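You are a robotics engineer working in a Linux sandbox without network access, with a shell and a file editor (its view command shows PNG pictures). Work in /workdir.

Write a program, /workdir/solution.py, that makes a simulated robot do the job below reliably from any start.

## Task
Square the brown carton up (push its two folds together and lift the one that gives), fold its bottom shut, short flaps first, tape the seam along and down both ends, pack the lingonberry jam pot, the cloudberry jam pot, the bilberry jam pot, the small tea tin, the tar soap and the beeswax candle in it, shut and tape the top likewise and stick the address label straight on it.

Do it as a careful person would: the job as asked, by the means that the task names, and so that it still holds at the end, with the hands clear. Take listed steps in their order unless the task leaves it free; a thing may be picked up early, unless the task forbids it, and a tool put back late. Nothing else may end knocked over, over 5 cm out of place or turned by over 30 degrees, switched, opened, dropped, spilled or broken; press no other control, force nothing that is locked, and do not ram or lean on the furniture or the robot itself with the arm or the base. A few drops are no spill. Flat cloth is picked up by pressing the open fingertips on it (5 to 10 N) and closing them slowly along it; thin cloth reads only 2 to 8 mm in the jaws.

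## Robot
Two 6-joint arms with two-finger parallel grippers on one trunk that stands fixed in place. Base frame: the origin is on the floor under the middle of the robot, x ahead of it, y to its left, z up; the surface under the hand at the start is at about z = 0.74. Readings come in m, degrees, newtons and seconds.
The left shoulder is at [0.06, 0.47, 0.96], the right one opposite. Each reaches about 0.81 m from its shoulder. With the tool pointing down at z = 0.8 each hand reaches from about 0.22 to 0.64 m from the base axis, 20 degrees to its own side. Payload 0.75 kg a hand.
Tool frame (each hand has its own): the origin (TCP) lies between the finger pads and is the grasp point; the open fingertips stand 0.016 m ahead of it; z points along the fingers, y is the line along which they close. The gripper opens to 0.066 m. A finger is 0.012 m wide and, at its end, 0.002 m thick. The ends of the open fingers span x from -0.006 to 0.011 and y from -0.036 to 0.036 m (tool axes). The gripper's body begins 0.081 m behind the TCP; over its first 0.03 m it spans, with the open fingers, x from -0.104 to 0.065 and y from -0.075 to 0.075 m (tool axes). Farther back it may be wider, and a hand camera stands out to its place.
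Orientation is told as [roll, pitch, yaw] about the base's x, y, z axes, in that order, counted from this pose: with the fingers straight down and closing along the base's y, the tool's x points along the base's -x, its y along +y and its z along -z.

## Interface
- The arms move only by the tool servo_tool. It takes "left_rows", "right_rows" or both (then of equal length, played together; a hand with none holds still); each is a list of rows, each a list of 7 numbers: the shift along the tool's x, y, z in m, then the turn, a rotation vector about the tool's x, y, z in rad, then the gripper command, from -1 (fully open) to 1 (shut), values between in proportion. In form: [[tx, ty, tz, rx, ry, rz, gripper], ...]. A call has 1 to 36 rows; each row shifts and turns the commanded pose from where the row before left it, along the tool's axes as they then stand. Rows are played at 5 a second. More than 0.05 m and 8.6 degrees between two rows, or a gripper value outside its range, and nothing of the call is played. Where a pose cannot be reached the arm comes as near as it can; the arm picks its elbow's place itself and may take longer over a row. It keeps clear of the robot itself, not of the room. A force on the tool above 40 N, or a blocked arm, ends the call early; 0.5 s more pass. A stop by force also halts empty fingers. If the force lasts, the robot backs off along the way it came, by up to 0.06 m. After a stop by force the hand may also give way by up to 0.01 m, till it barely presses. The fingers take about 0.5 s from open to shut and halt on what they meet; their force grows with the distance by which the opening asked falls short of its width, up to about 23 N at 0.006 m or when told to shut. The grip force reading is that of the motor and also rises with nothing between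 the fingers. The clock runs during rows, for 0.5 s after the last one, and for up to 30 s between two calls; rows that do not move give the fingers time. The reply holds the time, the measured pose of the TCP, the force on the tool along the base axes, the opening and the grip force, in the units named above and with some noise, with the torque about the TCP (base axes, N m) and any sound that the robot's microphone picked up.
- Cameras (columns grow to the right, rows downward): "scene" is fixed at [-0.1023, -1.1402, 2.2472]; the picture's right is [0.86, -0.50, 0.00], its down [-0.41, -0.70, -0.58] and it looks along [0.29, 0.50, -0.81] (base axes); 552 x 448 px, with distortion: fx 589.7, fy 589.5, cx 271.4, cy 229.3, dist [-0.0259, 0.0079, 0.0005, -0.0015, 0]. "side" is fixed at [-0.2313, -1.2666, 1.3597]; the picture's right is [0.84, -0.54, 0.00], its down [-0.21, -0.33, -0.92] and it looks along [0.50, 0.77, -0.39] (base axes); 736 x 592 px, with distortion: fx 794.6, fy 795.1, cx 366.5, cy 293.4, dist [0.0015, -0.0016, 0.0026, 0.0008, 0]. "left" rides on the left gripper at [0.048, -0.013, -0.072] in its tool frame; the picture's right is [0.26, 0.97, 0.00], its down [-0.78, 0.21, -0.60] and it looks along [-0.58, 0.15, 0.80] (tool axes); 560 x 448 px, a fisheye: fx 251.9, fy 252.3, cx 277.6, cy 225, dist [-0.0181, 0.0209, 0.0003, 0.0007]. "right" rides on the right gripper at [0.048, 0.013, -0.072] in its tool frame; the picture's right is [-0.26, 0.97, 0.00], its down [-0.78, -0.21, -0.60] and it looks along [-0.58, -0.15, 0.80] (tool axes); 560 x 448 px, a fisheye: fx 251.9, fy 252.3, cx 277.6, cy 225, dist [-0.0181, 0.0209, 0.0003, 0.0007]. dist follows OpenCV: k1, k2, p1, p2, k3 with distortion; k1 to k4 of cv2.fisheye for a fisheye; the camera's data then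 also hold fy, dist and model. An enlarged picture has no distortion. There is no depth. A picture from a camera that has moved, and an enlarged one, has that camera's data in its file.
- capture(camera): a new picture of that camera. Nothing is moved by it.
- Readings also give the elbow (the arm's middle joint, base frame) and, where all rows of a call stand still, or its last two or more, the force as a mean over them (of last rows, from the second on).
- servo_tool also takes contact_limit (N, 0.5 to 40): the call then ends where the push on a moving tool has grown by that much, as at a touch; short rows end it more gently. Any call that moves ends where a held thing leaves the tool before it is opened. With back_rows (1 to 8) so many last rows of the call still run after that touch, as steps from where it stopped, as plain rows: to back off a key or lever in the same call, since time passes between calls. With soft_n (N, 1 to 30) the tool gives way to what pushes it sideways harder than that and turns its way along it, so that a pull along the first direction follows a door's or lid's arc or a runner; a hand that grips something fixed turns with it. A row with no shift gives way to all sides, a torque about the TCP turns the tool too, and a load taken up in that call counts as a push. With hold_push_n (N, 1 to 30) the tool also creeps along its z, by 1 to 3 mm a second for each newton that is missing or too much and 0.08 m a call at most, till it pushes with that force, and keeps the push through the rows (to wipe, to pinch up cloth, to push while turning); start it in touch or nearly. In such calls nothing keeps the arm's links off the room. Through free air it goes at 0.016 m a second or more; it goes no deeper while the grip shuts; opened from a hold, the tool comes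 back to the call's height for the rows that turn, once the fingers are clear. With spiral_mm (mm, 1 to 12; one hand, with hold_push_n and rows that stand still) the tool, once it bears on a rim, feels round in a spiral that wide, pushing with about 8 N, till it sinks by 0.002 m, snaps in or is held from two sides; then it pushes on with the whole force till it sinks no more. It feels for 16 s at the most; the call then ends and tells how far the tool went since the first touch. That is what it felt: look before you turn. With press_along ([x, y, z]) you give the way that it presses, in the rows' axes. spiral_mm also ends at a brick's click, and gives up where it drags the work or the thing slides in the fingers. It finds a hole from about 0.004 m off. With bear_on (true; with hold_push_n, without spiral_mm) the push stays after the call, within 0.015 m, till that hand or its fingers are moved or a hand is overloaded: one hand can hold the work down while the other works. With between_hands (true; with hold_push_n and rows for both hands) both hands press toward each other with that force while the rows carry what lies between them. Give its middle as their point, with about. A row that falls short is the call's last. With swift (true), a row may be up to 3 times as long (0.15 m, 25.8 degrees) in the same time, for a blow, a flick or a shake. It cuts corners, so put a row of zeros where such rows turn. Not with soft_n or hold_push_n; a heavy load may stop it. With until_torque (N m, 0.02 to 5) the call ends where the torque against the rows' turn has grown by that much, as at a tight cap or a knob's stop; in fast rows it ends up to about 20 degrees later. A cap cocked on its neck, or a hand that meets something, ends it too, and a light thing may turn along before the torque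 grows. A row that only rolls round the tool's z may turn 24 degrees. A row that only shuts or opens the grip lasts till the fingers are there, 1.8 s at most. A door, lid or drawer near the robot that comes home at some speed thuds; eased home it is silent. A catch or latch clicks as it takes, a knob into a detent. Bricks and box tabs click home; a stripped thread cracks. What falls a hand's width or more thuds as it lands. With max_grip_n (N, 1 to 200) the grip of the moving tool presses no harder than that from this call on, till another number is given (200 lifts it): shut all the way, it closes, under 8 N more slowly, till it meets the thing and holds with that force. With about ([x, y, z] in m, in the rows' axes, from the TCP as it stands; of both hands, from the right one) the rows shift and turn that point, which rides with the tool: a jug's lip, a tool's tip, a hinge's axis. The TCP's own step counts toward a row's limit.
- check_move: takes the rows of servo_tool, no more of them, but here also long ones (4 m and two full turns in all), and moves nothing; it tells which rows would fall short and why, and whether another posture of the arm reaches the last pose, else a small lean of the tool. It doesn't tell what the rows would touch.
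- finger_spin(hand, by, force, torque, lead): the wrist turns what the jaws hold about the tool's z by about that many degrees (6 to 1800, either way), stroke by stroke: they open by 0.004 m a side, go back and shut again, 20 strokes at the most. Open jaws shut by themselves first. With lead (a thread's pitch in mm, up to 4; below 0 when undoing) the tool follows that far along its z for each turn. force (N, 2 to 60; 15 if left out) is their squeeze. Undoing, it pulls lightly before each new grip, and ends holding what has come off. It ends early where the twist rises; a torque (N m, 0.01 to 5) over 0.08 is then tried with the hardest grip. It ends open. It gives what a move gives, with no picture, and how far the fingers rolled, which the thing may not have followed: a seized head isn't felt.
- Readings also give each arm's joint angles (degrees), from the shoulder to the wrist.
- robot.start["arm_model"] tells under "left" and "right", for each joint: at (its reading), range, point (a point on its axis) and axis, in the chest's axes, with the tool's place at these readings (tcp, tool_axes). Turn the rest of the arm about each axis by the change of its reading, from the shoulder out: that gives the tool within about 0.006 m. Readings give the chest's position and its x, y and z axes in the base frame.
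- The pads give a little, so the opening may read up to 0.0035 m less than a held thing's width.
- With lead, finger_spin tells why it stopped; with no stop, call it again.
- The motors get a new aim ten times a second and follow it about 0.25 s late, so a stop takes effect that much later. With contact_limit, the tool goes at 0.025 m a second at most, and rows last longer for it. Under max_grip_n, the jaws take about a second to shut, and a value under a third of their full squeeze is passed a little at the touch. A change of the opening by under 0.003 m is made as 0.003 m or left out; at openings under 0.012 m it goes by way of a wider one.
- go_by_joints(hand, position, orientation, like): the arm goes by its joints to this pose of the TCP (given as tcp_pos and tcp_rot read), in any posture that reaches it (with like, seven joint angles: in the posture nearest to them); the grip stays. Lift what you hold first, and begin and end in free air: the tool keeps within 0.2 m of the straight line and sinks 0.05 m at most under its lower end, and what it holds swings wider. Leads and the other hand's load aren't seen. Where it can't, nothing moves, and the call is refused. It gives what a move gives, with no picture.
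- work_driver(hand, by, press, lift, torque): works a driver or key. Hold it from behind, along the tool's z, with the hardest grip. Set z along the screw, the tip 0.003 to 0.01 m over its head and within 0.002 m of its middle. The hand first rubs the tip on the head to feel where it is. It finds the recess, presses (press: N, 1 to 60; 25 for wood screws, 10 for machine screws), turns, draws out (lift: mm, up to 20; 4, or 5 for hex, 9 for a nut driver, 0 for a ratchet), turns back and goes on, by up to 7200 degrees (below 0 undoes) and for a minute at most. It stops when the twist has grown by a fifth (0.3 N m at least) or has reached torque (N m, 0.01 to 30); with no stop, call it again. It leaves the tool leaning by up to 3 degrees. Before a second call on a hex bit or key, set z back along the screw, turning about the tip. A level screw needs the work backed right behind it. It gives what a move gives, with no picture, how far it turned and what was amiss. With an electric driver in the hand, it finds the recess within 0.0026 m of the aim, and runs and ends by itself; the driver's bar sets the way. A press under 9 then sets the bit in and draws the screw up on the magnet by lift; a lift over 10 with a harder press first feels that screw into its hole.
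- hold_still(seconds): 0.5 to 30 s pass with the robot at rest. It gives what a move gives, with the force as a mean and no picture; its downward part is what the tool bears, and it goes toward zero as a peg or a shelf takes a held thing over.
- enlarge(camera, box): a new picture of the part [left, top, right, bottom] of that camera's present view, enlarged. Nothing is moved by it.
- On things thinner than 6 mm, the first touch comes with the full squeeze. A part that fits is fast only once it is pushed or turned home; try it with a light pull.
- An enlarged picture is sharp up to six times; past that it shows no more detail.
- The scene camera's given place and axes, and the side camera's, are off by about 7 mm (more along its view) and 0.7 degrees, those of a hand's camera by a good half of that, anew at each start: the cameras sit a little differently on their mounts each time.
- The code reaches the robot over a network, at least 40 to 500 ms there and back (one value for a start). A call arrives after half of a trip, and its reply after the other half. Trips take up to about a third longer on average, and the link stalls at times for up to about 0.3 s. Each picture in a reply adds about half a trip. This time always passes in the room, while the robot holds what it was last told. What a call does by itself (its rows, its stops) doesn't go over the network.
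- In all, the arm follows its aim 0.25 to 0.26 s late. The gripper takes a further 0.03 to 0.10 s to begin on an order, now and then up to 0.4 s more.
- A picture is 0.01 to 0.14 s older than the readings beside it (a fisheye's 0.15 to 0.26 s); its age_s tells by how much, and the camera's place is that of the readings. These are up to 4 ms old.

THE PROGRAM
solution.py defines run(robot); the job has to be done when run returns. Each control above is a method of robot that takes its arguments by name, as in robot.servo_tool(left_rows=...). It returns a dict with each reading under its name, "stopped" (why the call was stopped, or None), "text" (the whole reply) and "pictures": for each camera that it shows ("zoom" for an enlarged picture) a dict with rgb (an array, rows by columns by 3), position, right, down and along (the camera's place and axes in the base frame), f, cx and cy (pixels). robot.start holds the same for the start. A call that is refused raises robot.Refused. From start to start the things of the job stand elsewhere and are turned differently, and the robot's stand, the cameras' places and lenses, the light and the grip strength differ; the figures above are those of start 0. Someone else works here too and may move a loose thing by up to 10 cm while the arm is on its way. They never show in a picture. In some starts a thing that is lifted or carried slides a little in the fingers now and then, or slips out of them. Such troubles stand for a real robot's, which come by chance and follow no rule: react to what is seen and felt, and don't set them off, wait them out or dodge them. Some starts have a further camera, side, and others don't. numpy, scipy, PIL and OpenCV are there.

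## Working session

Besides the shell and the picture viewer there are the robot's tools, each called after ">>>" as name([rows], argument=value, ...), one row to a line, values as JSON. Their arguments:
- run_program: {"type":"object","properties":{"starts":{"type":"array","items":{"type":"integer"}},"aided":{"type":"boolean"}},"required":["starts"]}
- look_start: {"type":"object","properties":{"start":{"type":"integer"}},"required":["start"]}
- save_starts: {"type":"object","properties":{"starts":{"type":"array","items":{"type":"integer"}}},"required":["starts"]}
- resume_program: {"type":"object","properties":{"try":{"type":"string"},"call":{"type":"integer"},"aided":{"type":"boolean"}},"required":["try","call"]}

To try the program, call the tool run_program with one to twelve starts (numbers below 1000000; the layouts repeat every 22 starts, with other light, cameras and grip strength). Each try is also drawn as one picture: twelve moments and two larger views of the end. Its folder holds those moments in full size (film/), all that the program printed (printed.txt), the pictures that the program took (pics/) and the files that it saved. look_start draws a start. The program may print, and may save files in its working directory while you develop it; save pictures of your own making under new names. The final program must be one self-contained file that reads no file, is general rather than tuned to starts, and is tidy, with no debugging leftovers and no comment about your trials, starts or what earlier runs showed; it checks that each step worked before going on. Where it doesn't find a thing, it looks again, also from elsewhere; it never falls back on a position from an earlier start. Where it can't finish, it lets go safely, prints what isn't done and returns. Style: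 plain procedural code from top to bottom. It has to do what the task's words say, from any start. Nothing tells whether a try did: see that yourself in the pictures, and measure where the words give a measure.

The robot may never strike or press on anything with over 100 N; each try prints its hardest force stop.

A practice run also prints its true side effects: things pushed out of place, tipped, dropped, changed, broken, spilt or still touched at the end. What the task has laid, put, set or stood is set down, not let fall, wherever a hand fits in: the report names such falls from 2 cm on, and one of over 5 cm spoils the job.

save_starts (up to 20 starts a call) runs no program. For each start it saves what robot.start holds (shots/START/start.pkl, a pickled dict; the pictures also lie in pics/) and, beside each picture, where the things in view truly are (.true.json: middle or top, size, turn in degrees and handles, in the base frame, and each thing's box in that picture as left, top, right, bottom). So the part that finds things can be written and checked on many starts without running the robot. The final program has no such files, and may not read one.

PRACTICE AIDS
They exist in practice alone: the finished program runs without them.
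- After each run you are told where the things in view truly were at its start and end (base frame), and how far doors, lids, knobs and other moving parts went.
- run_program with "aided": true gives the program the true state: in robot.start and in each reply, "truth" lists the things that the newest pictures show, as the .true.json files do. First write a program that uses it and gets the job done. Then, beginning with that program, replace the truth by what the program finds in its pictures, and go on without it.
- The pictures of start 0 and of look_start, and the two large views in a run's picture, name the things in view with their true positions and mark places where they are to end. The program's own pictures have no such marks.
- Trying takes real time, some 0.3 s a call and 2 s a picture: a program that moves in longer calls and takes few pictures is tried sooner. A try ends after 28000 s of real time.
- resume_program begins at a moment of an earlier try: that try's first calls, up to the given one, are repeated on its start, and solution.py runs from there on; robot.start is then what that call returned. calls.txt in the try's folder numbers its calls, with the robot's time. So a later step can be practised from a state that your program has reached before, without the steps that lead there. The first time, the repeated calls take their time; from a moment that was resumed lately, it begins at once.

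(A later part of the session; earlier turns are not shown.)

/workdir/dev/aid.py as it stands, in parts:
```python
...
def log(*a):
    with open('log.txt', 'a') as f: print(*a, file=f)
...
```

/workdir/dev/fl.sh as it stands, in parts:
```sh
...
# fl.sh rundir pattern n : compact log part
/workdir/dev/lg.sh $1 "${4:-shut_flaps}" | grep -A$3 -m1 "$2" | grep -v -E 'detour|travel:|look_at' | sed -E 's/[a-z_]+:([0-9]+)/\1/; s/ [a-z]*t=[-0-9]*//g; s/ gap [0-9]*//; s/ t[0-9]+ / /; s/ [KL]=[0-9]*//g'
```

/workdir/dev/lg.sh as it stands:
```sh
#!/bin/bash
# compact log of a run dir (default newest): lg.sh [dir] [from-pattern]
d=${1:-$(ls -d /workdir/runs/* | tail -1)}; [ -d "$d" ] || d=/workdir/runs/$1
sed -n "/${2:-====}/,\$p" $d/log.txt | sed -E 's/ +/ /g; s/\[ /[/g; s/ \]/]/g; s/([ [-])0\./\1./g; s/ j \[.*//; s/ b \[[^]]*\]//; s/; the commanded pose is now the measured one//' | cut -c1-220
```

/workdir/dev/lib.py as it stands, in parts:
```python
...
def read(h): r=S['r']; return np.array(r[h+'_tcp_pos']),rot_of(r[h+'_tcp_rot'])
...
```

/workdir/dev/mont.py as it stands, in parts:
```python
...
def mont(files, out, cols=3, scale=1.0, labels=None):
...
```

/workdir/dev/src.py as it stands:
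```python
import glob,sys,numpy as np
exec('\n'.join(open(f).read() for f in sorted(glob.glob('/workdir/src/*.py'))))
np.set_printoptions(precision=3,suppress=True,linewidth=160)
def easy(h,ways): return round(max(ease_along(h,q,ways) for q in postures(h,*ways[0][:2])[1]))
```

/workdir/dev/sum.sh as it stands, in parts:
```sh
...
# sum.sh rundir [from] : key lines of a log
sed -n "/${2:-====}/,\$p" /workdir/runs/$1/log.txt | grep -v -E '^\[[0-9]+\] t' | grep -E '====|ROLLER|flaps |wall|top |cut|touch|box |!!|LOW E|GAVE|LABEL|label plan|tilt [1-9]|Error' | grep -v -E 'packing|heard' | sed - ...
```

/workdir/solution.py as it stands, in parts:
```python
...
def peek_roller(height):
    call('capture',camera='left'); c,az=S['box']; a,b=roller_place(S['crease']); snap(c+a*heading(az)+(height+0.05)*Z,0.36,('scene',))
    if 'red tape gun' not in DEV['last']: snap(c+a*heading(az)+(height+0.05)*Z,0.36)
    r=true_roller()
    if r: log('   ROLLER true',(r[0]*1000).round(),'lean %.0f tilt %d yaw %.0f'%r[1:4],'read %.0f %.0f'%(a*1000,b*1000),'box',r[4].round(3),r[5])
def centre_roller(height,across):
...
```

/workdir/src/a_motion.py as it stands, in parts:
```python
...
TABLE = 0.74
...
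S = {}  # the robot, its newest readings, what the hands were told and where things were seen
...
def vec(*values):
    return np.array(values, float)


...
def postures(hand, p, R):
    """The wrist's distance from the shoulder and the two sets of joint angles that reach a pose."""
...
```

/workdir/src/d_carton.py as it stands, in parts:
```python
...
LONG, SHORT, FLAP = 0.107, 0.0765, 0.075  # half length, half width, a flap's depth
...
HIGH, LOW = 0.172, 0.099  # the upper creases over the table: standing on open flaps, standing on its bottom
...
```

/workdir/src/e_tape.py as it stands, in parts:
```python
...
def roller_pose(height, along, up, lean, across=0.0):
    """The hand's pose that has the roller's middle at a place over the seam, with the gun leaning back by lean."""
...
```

View /workdir/v/a.png

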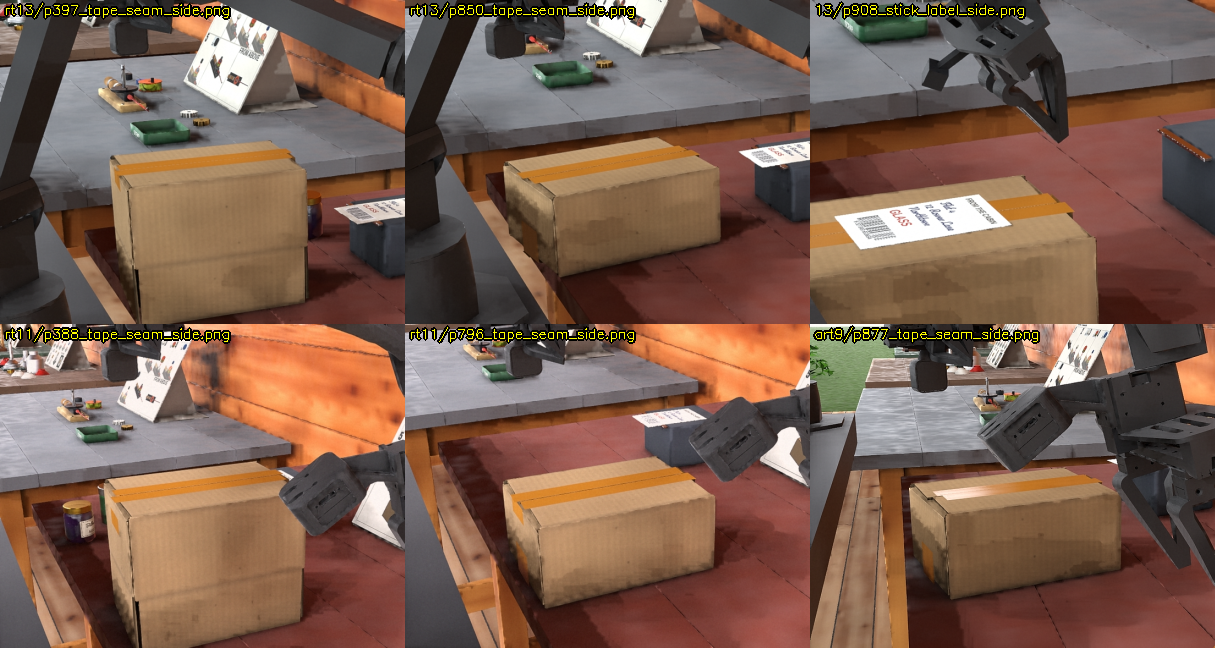

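```bash
cd /workdir && for s in 11 9 13 14; do echo "## $s"; grep -E -A1 "heard.*snap" runs/084_start$s/log.txt | grep -E '^\[' | sed -E 's/ +/ /g; s/ p \[.*//' | tr '\n' ' '; echo; done; grep -n -E "^def |^    go\('right', roller_pose\(height, wall - 0.04" solution.py | grep -A2 cut_tape; dev/lg.sh 084_start14 'tape_seam(LOW)' | sed -n '8,75p' | grep -v '@' | sed -E 's/ gap [0-9]*//; s/ t[0-9]+ / /; s/[a-z_]+:([0-9]+) r/\1/; s/ p \[[^]]*\]//; s/ROLLER true//; s/ box .*//' | cut -c1-70 | tr '\n' '|'
```

```text
## 11
[328] !! ['heard: snap'] [328] t450 press_down:217 r [381] !! ['heard: snap'] [381] t497 tape_seam:1176 l [716] !! ['heard: snap'] [716] t1005 settle_gun:1063 r [757] !! ['heard: snap'] [757] t1059 press_down:217 r [790] !! ['heard: snap'] [790] t1092 tape_seam:1177 r 
## 9
[405] !! ['heard: snap'] [405] t541 cut_tape:1125 r [408] t545 cut_tape:1130 r [779] !! ['heard: snap'] [779] t1119 tape_seam:1172 r 
## 13
[384] !! ['heard: snap'] [384] t680 cut_tape:1125 r [387] t685 cut_tape:1130 r [843] !! ['heard: snap'] [843] t1512 tape_seam:1177 r 
## 14
[339] !! ['heard: snap'] [339] t597 cut_tape:1125 r [342] t602 cut_tape:1130 r [735] !! ['heard: snap'] [735] t1316 press_down:217 r 
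1121:def cut_tape(height):
1130:    go('right', roller_pose(height, wall - 0.04, -0.03, 25), roller_pose(height, wall - 0.04, 0.07, 15), speed=0.06, rate=20)
1134:def roll_along(height, to, push):
[663] 1017 e [-8 2 -18] [1 2 0] F [1 -1 -10]|[664] 1018 e [-3 0 -21] [1 3 0] F [0 -1 -11]|[666] 1031 e [3 -5 -19] [-1 3 -1] F [2 0 -8]|[667] 1148 e [3 -2 -14] [-2 2 0] F [12 4 -1]|[668] 1063 e [4 -4 -15] [-2 2 0] F [11 5 -2]|[669] 1063 e [0 0 -4] [0 1 0] F [10 4 -2]|[670] 217 e [-1 0 -16] [1 -1 0] F [7 2 0]|[671] 217 e [-2 0 -14] [1 -1 0] F [1 -1 1]|[672] 217 e [-1 1 -10] [2 -2 0] F [2 0 4]|[673] 217 e [-1 1 0] [2 -2 0] F [2 0 4]|  [14. -30. -.] lean 14 tilt 93 yaw 8 read 6 10|touch -.0019322688282737005| offset -15|[676] 225 e [1 1 -19] [0 0 0] F [2 2 -10]|[677] 1063 e [-2 0 6] [0 -1 0] F [-13 -6 -9]|[678] 1063 e [-3 -1 -1] [0 0 0] F [-11 -4 -5]|[679] 1063 e [0 1 1] [0 0 0] F [-15 -6 -6]|  [147. -. -41.] lean 10 tilt 94 yaw 4 read 142 -25|[682] 1080 e [5 -1 -13] [-1 1 0] F [17 7 -4]|[683] 1080 e [5 1 -5] [0 1 0] F [18 6 -4]|[684] 1080 e [6 0 -1] [0 0 0] F [17 6 -5]|[685] 1080 e [6 0 -1] [0 0 0] F [16 7 -3]|[686] 1080 e [6 0 1] [0 0 0] F [16 7 -3]|[687] 1080 e [7 -1 2] [0 -1 0] F [18 6 -3]|[688] 1080 e [9 -2 3] [0 -1 0] F [16 6 -5]|[689] 1080 e [10 -3 2] [0 -1 0] F [13 3 -6]|[690] 1080 e [12 -2 1] [0 -1 0] F [18 5 -4]|[691] 1080 e [13 -1 1] [0 -1 0] F [18 5 -5]|  [122. -4. -41.] lean 15 tilt 93 yaw 5 read 102 -25|[694] 1090 e [11 -1 -5] [0 0 0] F [5 0 -10]|[695] 1090 e [11 0 -5] [0 0 0] F [6 1 -12]|[696] 1090 e [11 1 -5] [0 0 0] F [4 1 -11]|[697] 1090 e [11 1 -5] [0 0 0] F [5 0 -11]|  [120. -2. -23.] lean 15 tilt 93 yaw 6 read 97 -7|wall 1 False 8 0|[700] 1063 e [-1 7 8] [1 1 0] F [-15 -6 -7]|[701] 1063 e [2 2 1] [0 0 0] F [7 2 0]|  [152. 15. -43.] lean 11 tilt 94 yaw 3 read 142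 -25|[704] 1080 e [2 -2 -14] [-1 1 0] F [18 7 -4]|[705] 1080 e [3 0 -6] [0 0 0] F [17 8 -4]|[706] 1080 e [4 0 -2] [0 0 0] F [18 6 -4]|[707] 1080 e [3 0 0] [0 0 0] F [17 7 -5]|[708] 1080 e [4 0 0] [0 0 0] F [17 7 -3]|[709] 1080 e [3 2 2] [0 0 0] F [16 7 -4]|[710] 1080 e [4 -1 2] [0 -1 0] F [16 8 -4]|[711] 1080 e [8 -1 3] [0 -2 0] F [15 6 -6]|[712] 1080 e [9 -3 2] [0 -1 0] F [18 7 -4]|[713] 1080 e [11 -4 1] [0 -1 0] F [17 6 -3]|[714] 1080 e [13 -1 1] [0 -1 0] F [12 4 -6]|  [120. 9. -43.] lean 15 tilt 93 yaw 5 read 96 -25|[717] 1090 e [10 -2 -5] [0 0 0] F [4 0 -12]|[718] 1090 e [11 -2 -6] [-1 0 0] F [9 3 -9]|[719] !! ['heard: rip']|[719] 1090 e [10 -1 -6] [0 0 0] F [5 1 -12]|  [121. 12. -32.] lean 16 tilt 94 yaw 2 read 90 -14|wall 1 True 8 .013|wall at -.016580716511599702|[722] !! ['heard: rip']|[722] 1159 e [2 7 -2] [0 3 -1] F [1 2 -9]|[723] 217 e [3 9 -9] [1 1 -1] F [10 5 5]| top down [.067 .021] 1|
```

```bash
cd /workdir && python3 - <<'EOF'
import re,glob,sys
sys.path.insert(0,'dev'); from mont import mont
fs=[]
for s in (13,9):
    L=open(f'runs/084_start{s}/log.txt').read().split('\n'); n=0; rows=[]
    for l in L:
        m=re.match(r'  @(\d+)',l)
        if m: n=int(m[1])
        if 'ROLLER' in l: rows.append((n,[float(x) for x in re.search(r'\[(.*?)\]',l)[1].split()]))
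    pick=[rows[0],next(r for r in rows if r[1][0]>135),next(r for r in rows if r[1][0]<-130)]
    print(s,pick)
    for cam,d in (('left',1),('scene',0)):
        fs+=[glob.glob(f'runs/084_start{s}/p{n-d:03d}_*{cam}.png')[0] for n,_ in pick]
mont(fs,'v/a.png',3,0.72)
EOF
```

```text
13 [(315, [9.0, -21.0, 1.0]), (321, [147.0, -4.0, -34.0]), (371, [-145.0, 7.0, -17.0])]
9 [(291, [17.0, -30.0, -1.0]), (297, [155.0, -3.0, -37.0]), (348, [-150.0, 25.0, -14.0])]
```

View /workdir/v/a.png

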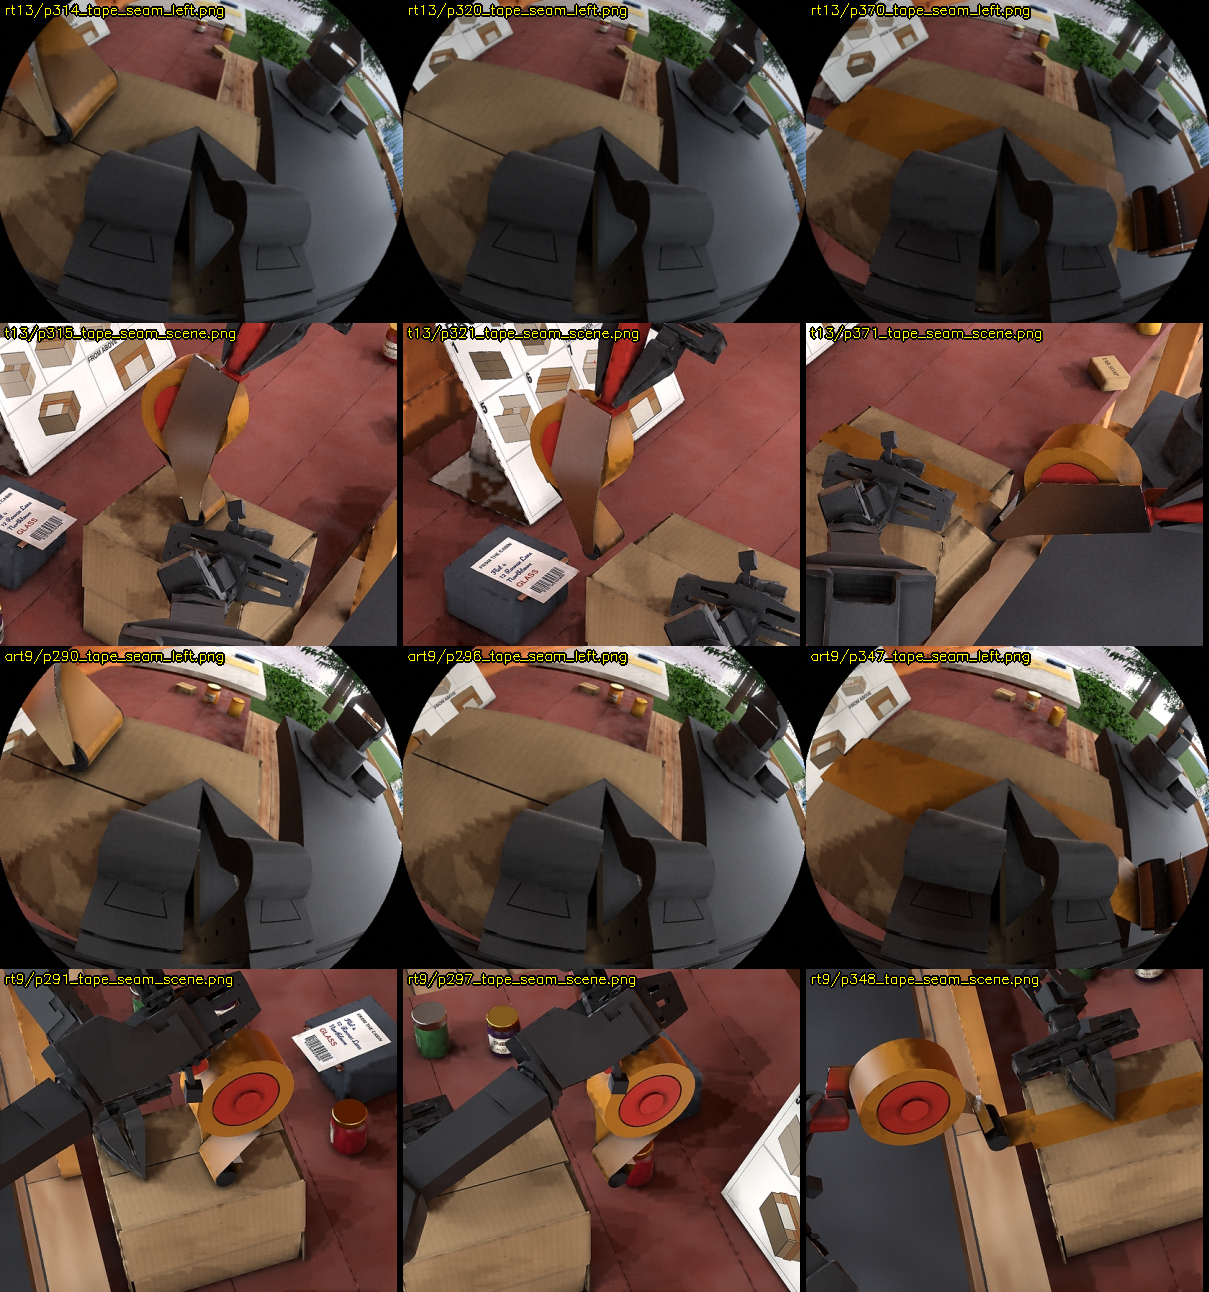

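```bash
cd /workdir
python3 - <<'EOF'
exec(open('/workdir/dev/src.py').read())
S['roller offset']=0
for H in (LOW,HIGH):
  for y in (-0.14,-0.10):
    for az in (-10,-3,4,10):
        out=[]
        for x in (0.35,0.37,0.39,0.41):
            S['box']=(vec(x,y,TABLE),az); es=[]
            for lean in (62,57):
                ways=[roller_pose(H,-LONG,0.04,10)]+[roller_pose(H,a,u,lean,ac) for a,u,ac in ((-LONG-.036,0.03,0.01),(-LONG-.036,-.02,0.02),(-LONG+.02,-.02,0.02),(-LONG+.02,-.03,-0.05))]
                es.append(easy('right',ways))
            out.append('%d/%d'%tuple(es))
        print(H,y,az,out)
S['box']=(vec(.354,-.133,TABLE),6)
for a in (-LONG-.036,-LONG+.025): print(postures('right',*roller_pose(LOW,a,0.05,62)))
EOF
```

```text
0.099 -0.14 -10 ['15/14', '13/12', '12/11', '11/11']
0.099 -0.14 -3 ['5/4', '3/3', '2/2', '1/2']
0.099 -0.14 4 ['-5/-4', '-6/-5', '-7/-6', '-8/-6']
0.099 -0.14 10 ['-13/-11', '-14/-11', '-14/-11', '-14/-10']
0.099 -0.1 -10 ['20/20', '19/19', '17/17', '15/15']
0.099 -0.1 -3 ['12/12', '11/11', '10/10', '9/10']
0.099 -0.1 4 ['2/3', '1/2', '0/1', '0/2']
0.099 -0.1 10 ['-6/-4', '-7/-5', '-7/-4', '-6/-4']
0.172 -0.14 -10 ['19/20', '18/18', '16/18', '16/17']
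0.172 -0.14 -3 ['10/11', '9/10', '8/10', '7/9']
0.172 -0.14 4 ['2/4', '1/3', '0/3', '0/3']
0.172 -0.14 10 ['-4/-1', '-5/-1', '-5/-1', '-5/-4']
0.172 -0.1 -10 ['26/27', '25/26', '24/25', '23/24']
0.172 -0.1 -3 ['17/18', '15/17', '14/16', '14/16']
0.172 -0.1 4 ['8/10', '7/9', '6/9', '6/9']
0.172 -0.1 10 ['1/4', '0/4', '0/4', '1/5']
(0.22506206332221843, array([[ 125.366,  -19.264,  147.595,  -89.355,   61.044,   56.331],
       [ 125.366,  -19.264,  147.595,   90.645,  -61.044, -123.669]]))
(0.20702902264838222, array([[ 107.253,  -24.031,  151.248, -100.613,   46.707,   56.507],
       [ 107.253,  -24.031,  151.248,   79.387,  -46.707, -123.493]]))
```

```bash
cd /workdir && python3 - <<'EOF'
exec(open('/workdir/dev/src.py').read())
S['roller offset']=0
np.set_printoptions(precision=0)
for az in (6,-8):
    S['box']=(vec(.37,-.13,TABLE),az)
    for a,u,l in ((LONG,0,10),(0,0,10),(-LONG,0,10),(-LONG,.04,10),(-LONG-.01,.04,20),(-LONG-.02,.04,30),(-LONG-.025,.04,40),(-LONG-.03,.04,50),(-LONG-.036,.03,62),(-LONG,-.03,62),(-LONG-.02,-.03,30)):
        r,q=postures('right',*roller_pose(LOW,a,u,l)); print(az,'%.2f %.2f'%(a,u),l,'%.2f'%r,q[0])
EOF
grep -h "j \[" runs/084_start9/log.txt | grep -E '^\[(76[5-9]|77[0-6])\]' | sed -E 's/ p \[.* j / /; s/ +/ /g'
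```

```text
6 0.11 0.00 10 0.51 [ 28.  21.  78.  49.  62. -89.]
6 0.00 0.00 10 0.42 [ 34.   2. 103.  51.  52. -91.]
6 -0.11 0.00 10 0.35 [ 45. -14. 122.  49.  43. -84.]
6 -0.11 0.04 10 0.37 [ 45. -16. 115.  44.  49. -76.]
6 -0.12 0.04 20 0.33 [ 56. -25. 125.  33.  35. -69.]
6 -0.13 0.04 30 0.29 [ 71. -32. 133.   3.  23. -41.]
6 -0.13 0.04 40 0.26 [ 88. -34. 140. -51.  24.  12.]
6 -0.14 0.04 50 0.23 [105. -30. 146. -81.  39.  42.]
6 -0.14 0.03 62 0.21 [121. -17. 151. -96.  58.  63.]
6 -0.11 -0.03 62 0.18 [ 110.   -4.  157. -117.   57.   87.]
6 -0.13 -0.03 30 0.24 [ 71. -26. 144.  10.   7. -48.]
-8 0.11 0.00 10 0.47 [ 27.  13.  89.  47.  49. -82.]
-8 0.00 0.00 10 0.40 [ 38.  -2. 108.  45.  39. -76.]
-8 -0.11 0.00 10 0.35 [ 54. -13. 121.  32.  28. -55.]
-8 -0.11 0.04 10 0.37 [ 54. -15. 115.  26.  35. -47.]
-8 -0.12 0.04 20 0.35 [ 68. -20. 120.  -5.  27. -20.]
-8 -0.13 0.04 30 0.33 [ 83. -20. 125. -44.  30.  17.]
-8 -0.13 0.04 40 0.32 [ 96. -17. 128. -67.  40.  39.]
-8 -0.14 0.04 50 0.31 [107. -10. 129. -80.  52.  51.]
-8 -0.14 0.03 62 0.31 [116.   2. 130. -89.  64.  61.]
-8 -0.11 -0.03 62 0.28 [ 109.    9.  137. -101.   61.   77.]
-8 -0.13 -0.03 30 0.29 [ 83. -14. 134. -71.  21.  46.]
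[767] t1102 let_up:225 l [ -61 36 99 -158 22 -17]
[768] t1104 move_hold:864 l [ -59 45 82 -144 16 -31]
[769] t1104 hold_lid:858 l [ -59 47 81 -144 16 -31]
[770] t1107 press_down:217 l [ -59 50 78 -149 19 -26]
[771] t1108 let_up:225 r [ 37 -13 111 47 58 -84]
[772] t1111 settle_gun:1063 r [ 67 -36 145 4 7 -57]
[773] t1112 settle_gun:1063 r [ 68 -36 146 -7 6 -48]
[774] t1114 press_down:217 r [ 68 -35 149 -14 1 -41]
[775] t1115 press_down:217 r [ 68 -35 149 -13 1 -42]
```

```bash
cd /workdir && for s in 14 13 11 9; do grep -E "^====|^   box " runs/084_start$s/log.txt | sed -E 's/==== +([a-z_]+).*/\n\1/; s/ +box [a-z]+ \[ *//; s/ +0.74 *\]//; s/ +/ /g; s/0\././g' | tr '\n' ';' | sed -E 's/;;/\n/g' | grep -E '^(st|rebox|flip|pack|splay|shut)' | awk -F';' '{ if (NF>4) print $1";"$2";"$NF; else print }' | tr '\n' '|'; echo; done; dev/lg.sh 084_start13 'rebox' | grep -E 'set_box|set_grip' | tail -6 | cut -c1-120; grep -h "flaps {" runs/084_start{9,11}/log.txt | sed -E "s/'(far|near|left|right)': //g; s/ +flaps //" | uniq | tr '\n' ' '
```

```text
st;.374 -.12 2.0|shut_flaps;.382 -.122 3.0;.386 -.124 4.0|flip;.386 -.124 4.0;.378 -.156 7.0|rebox;.366 -.248 3.0|pack;.366 -.25 3.0;.366 -.25 3.0|rebox;.374 -.126 2.0|splay;.368 -.144 4.0|shut_flaps;.373 -.14 4.0;.374 -.143 3.0|stick_label|
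st;.352 -.116 .0|shut_flaps;.356 -.118 -1.0;.356 -.128 -3.0|flip;.356 -.13 -3.0;.32 -.194 -6.0|rebox;.364 -.25 2.0|pack;.364 -.25 2.0;.364 -.25 2.0|rebox;.356 -.122 3.0|splay;.35 -.136 6.0|shut_flaps;.354 -.132 6.0;.354 -.133 6.0|stick_label;.362 -.27 1.0|
st;.39 -.12 -3.0|shut_flaps;.397 -.122 -2.0;.392 -.128 -3.0|flip;.394 -.13 -3.0;.394 -.089 2.0|rebox;.38 -.248 .0|pack;.38 -.248 .0;.38 -.248 .0|rebox;.388 -.128 -4.0|splay;.384 -.144 -3.0|shut_flaps;.389 -.14 -3.0;.38 -.148 -3.0|stick_label|
st;.376 -.115 4.0;.385 -.119 6.0|shut_flaps;.39 -.122 4.0;.391 -.143 2.0|flip;.391 -.138 2.0;.346 -.143 -9.0|rebox;.387 -.251 7.0|pack;.387 -.251 7.0;.387 -.251 7.0|rebox;.392 -.121 8.0|splay;.39 -.132 11.0|shut_flaps;.394 -.128 11.0;.393 -.134 1.0|stick_label|
[637] t1159 set_box:1229 r p [.366 -.327 .941] e [-1 0 -1] [0 0 0] F [0 1 4] gap 66
[638] t1162 set_box:1231 r p [.366 -.327 .842] e [-2 0 0] [0 0 0] F [2 1 4] gap 66
[639] t1164 set_box:1232 r p [.365 -.327 .841] e [-2 0 -1] [0 0 -1] F [-1 -1 8] gap 3
[640] t1167 set_box:1233 r p [.364 -.209 .842] e [7 -12 0] [0 0 1] F [-7 -13 12] gap 3
[641] t1169 set_box:1235 r p [.358 -.199 .843] e [1 -2 1] [0 0 0] F [-2 -10 11] gap 3
[642] t1171 set_box:1236 r p [.357 -.193 .842] e [-1 3 0] [0 0 -1] F [-3 -6 7] gap 40
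{0.0, -0.0, 0.4, 0.8} {0.0, -0.0, 0.4, 0.7} {54.5, -0.0, 0.4, 0.7} {54.4, 54.6, 0.4, 0.7} {88.3, 81.4, 33.6, 0.7} {88.5, 84.2, 44.8, -1.0} {90.0, 90.0, 89.8, 90.3} {90.0, 90.0, 90.3, 90.2} {-0.0, -0.0, -0.4, 5.1} {-0.0, -0.0, -0.4, 3.8} {-0.0, -0.0, -1.2, 3.8} {-0.0, -0.0, -1.2, 5.7} {-0.0, -0.0, -1.2, -1.2} {53.3, -0.0, -1.2, -1.2} {53.3, 55.4, -1.3, -1.2} {80.4, 88.1, 29.5, -1.2} {83.9, 88.5, 43.2, -1.2} {90.0, 90.0, 89.7, 90.3} {0.0, 1.5, 0.2, -1.2} {56.3, 1.4, 0.2, -1.2} {51.6, 55.6, 0.2, -1.2} {88.4, 81.7, 34.7, -1.3} {88.5, 84.2, 45.0, -1.3} {90.0, 90.0, 89.4, 90.3} {90.0, 90.0, 89.8, 90.3} {0.0, 0.3, -0.7, 0.7} {0.0, 0.3, -0.7, 0.4} {0.0, 0.3, -0.7, -0.8} {0.0, 0.3, -0.7, 0.7} {0.0, 0.3, -1.2, -1.2} {55.2, 0.3, -1.2, -1.2} {51.0, 54.6, -1.2, -1.2} {82.1, 88.4, 35.9, -1.2} {84.1, 88.6, 45.0, -1.2} {90.0, 90.0, 89.3, 90.3} 
```

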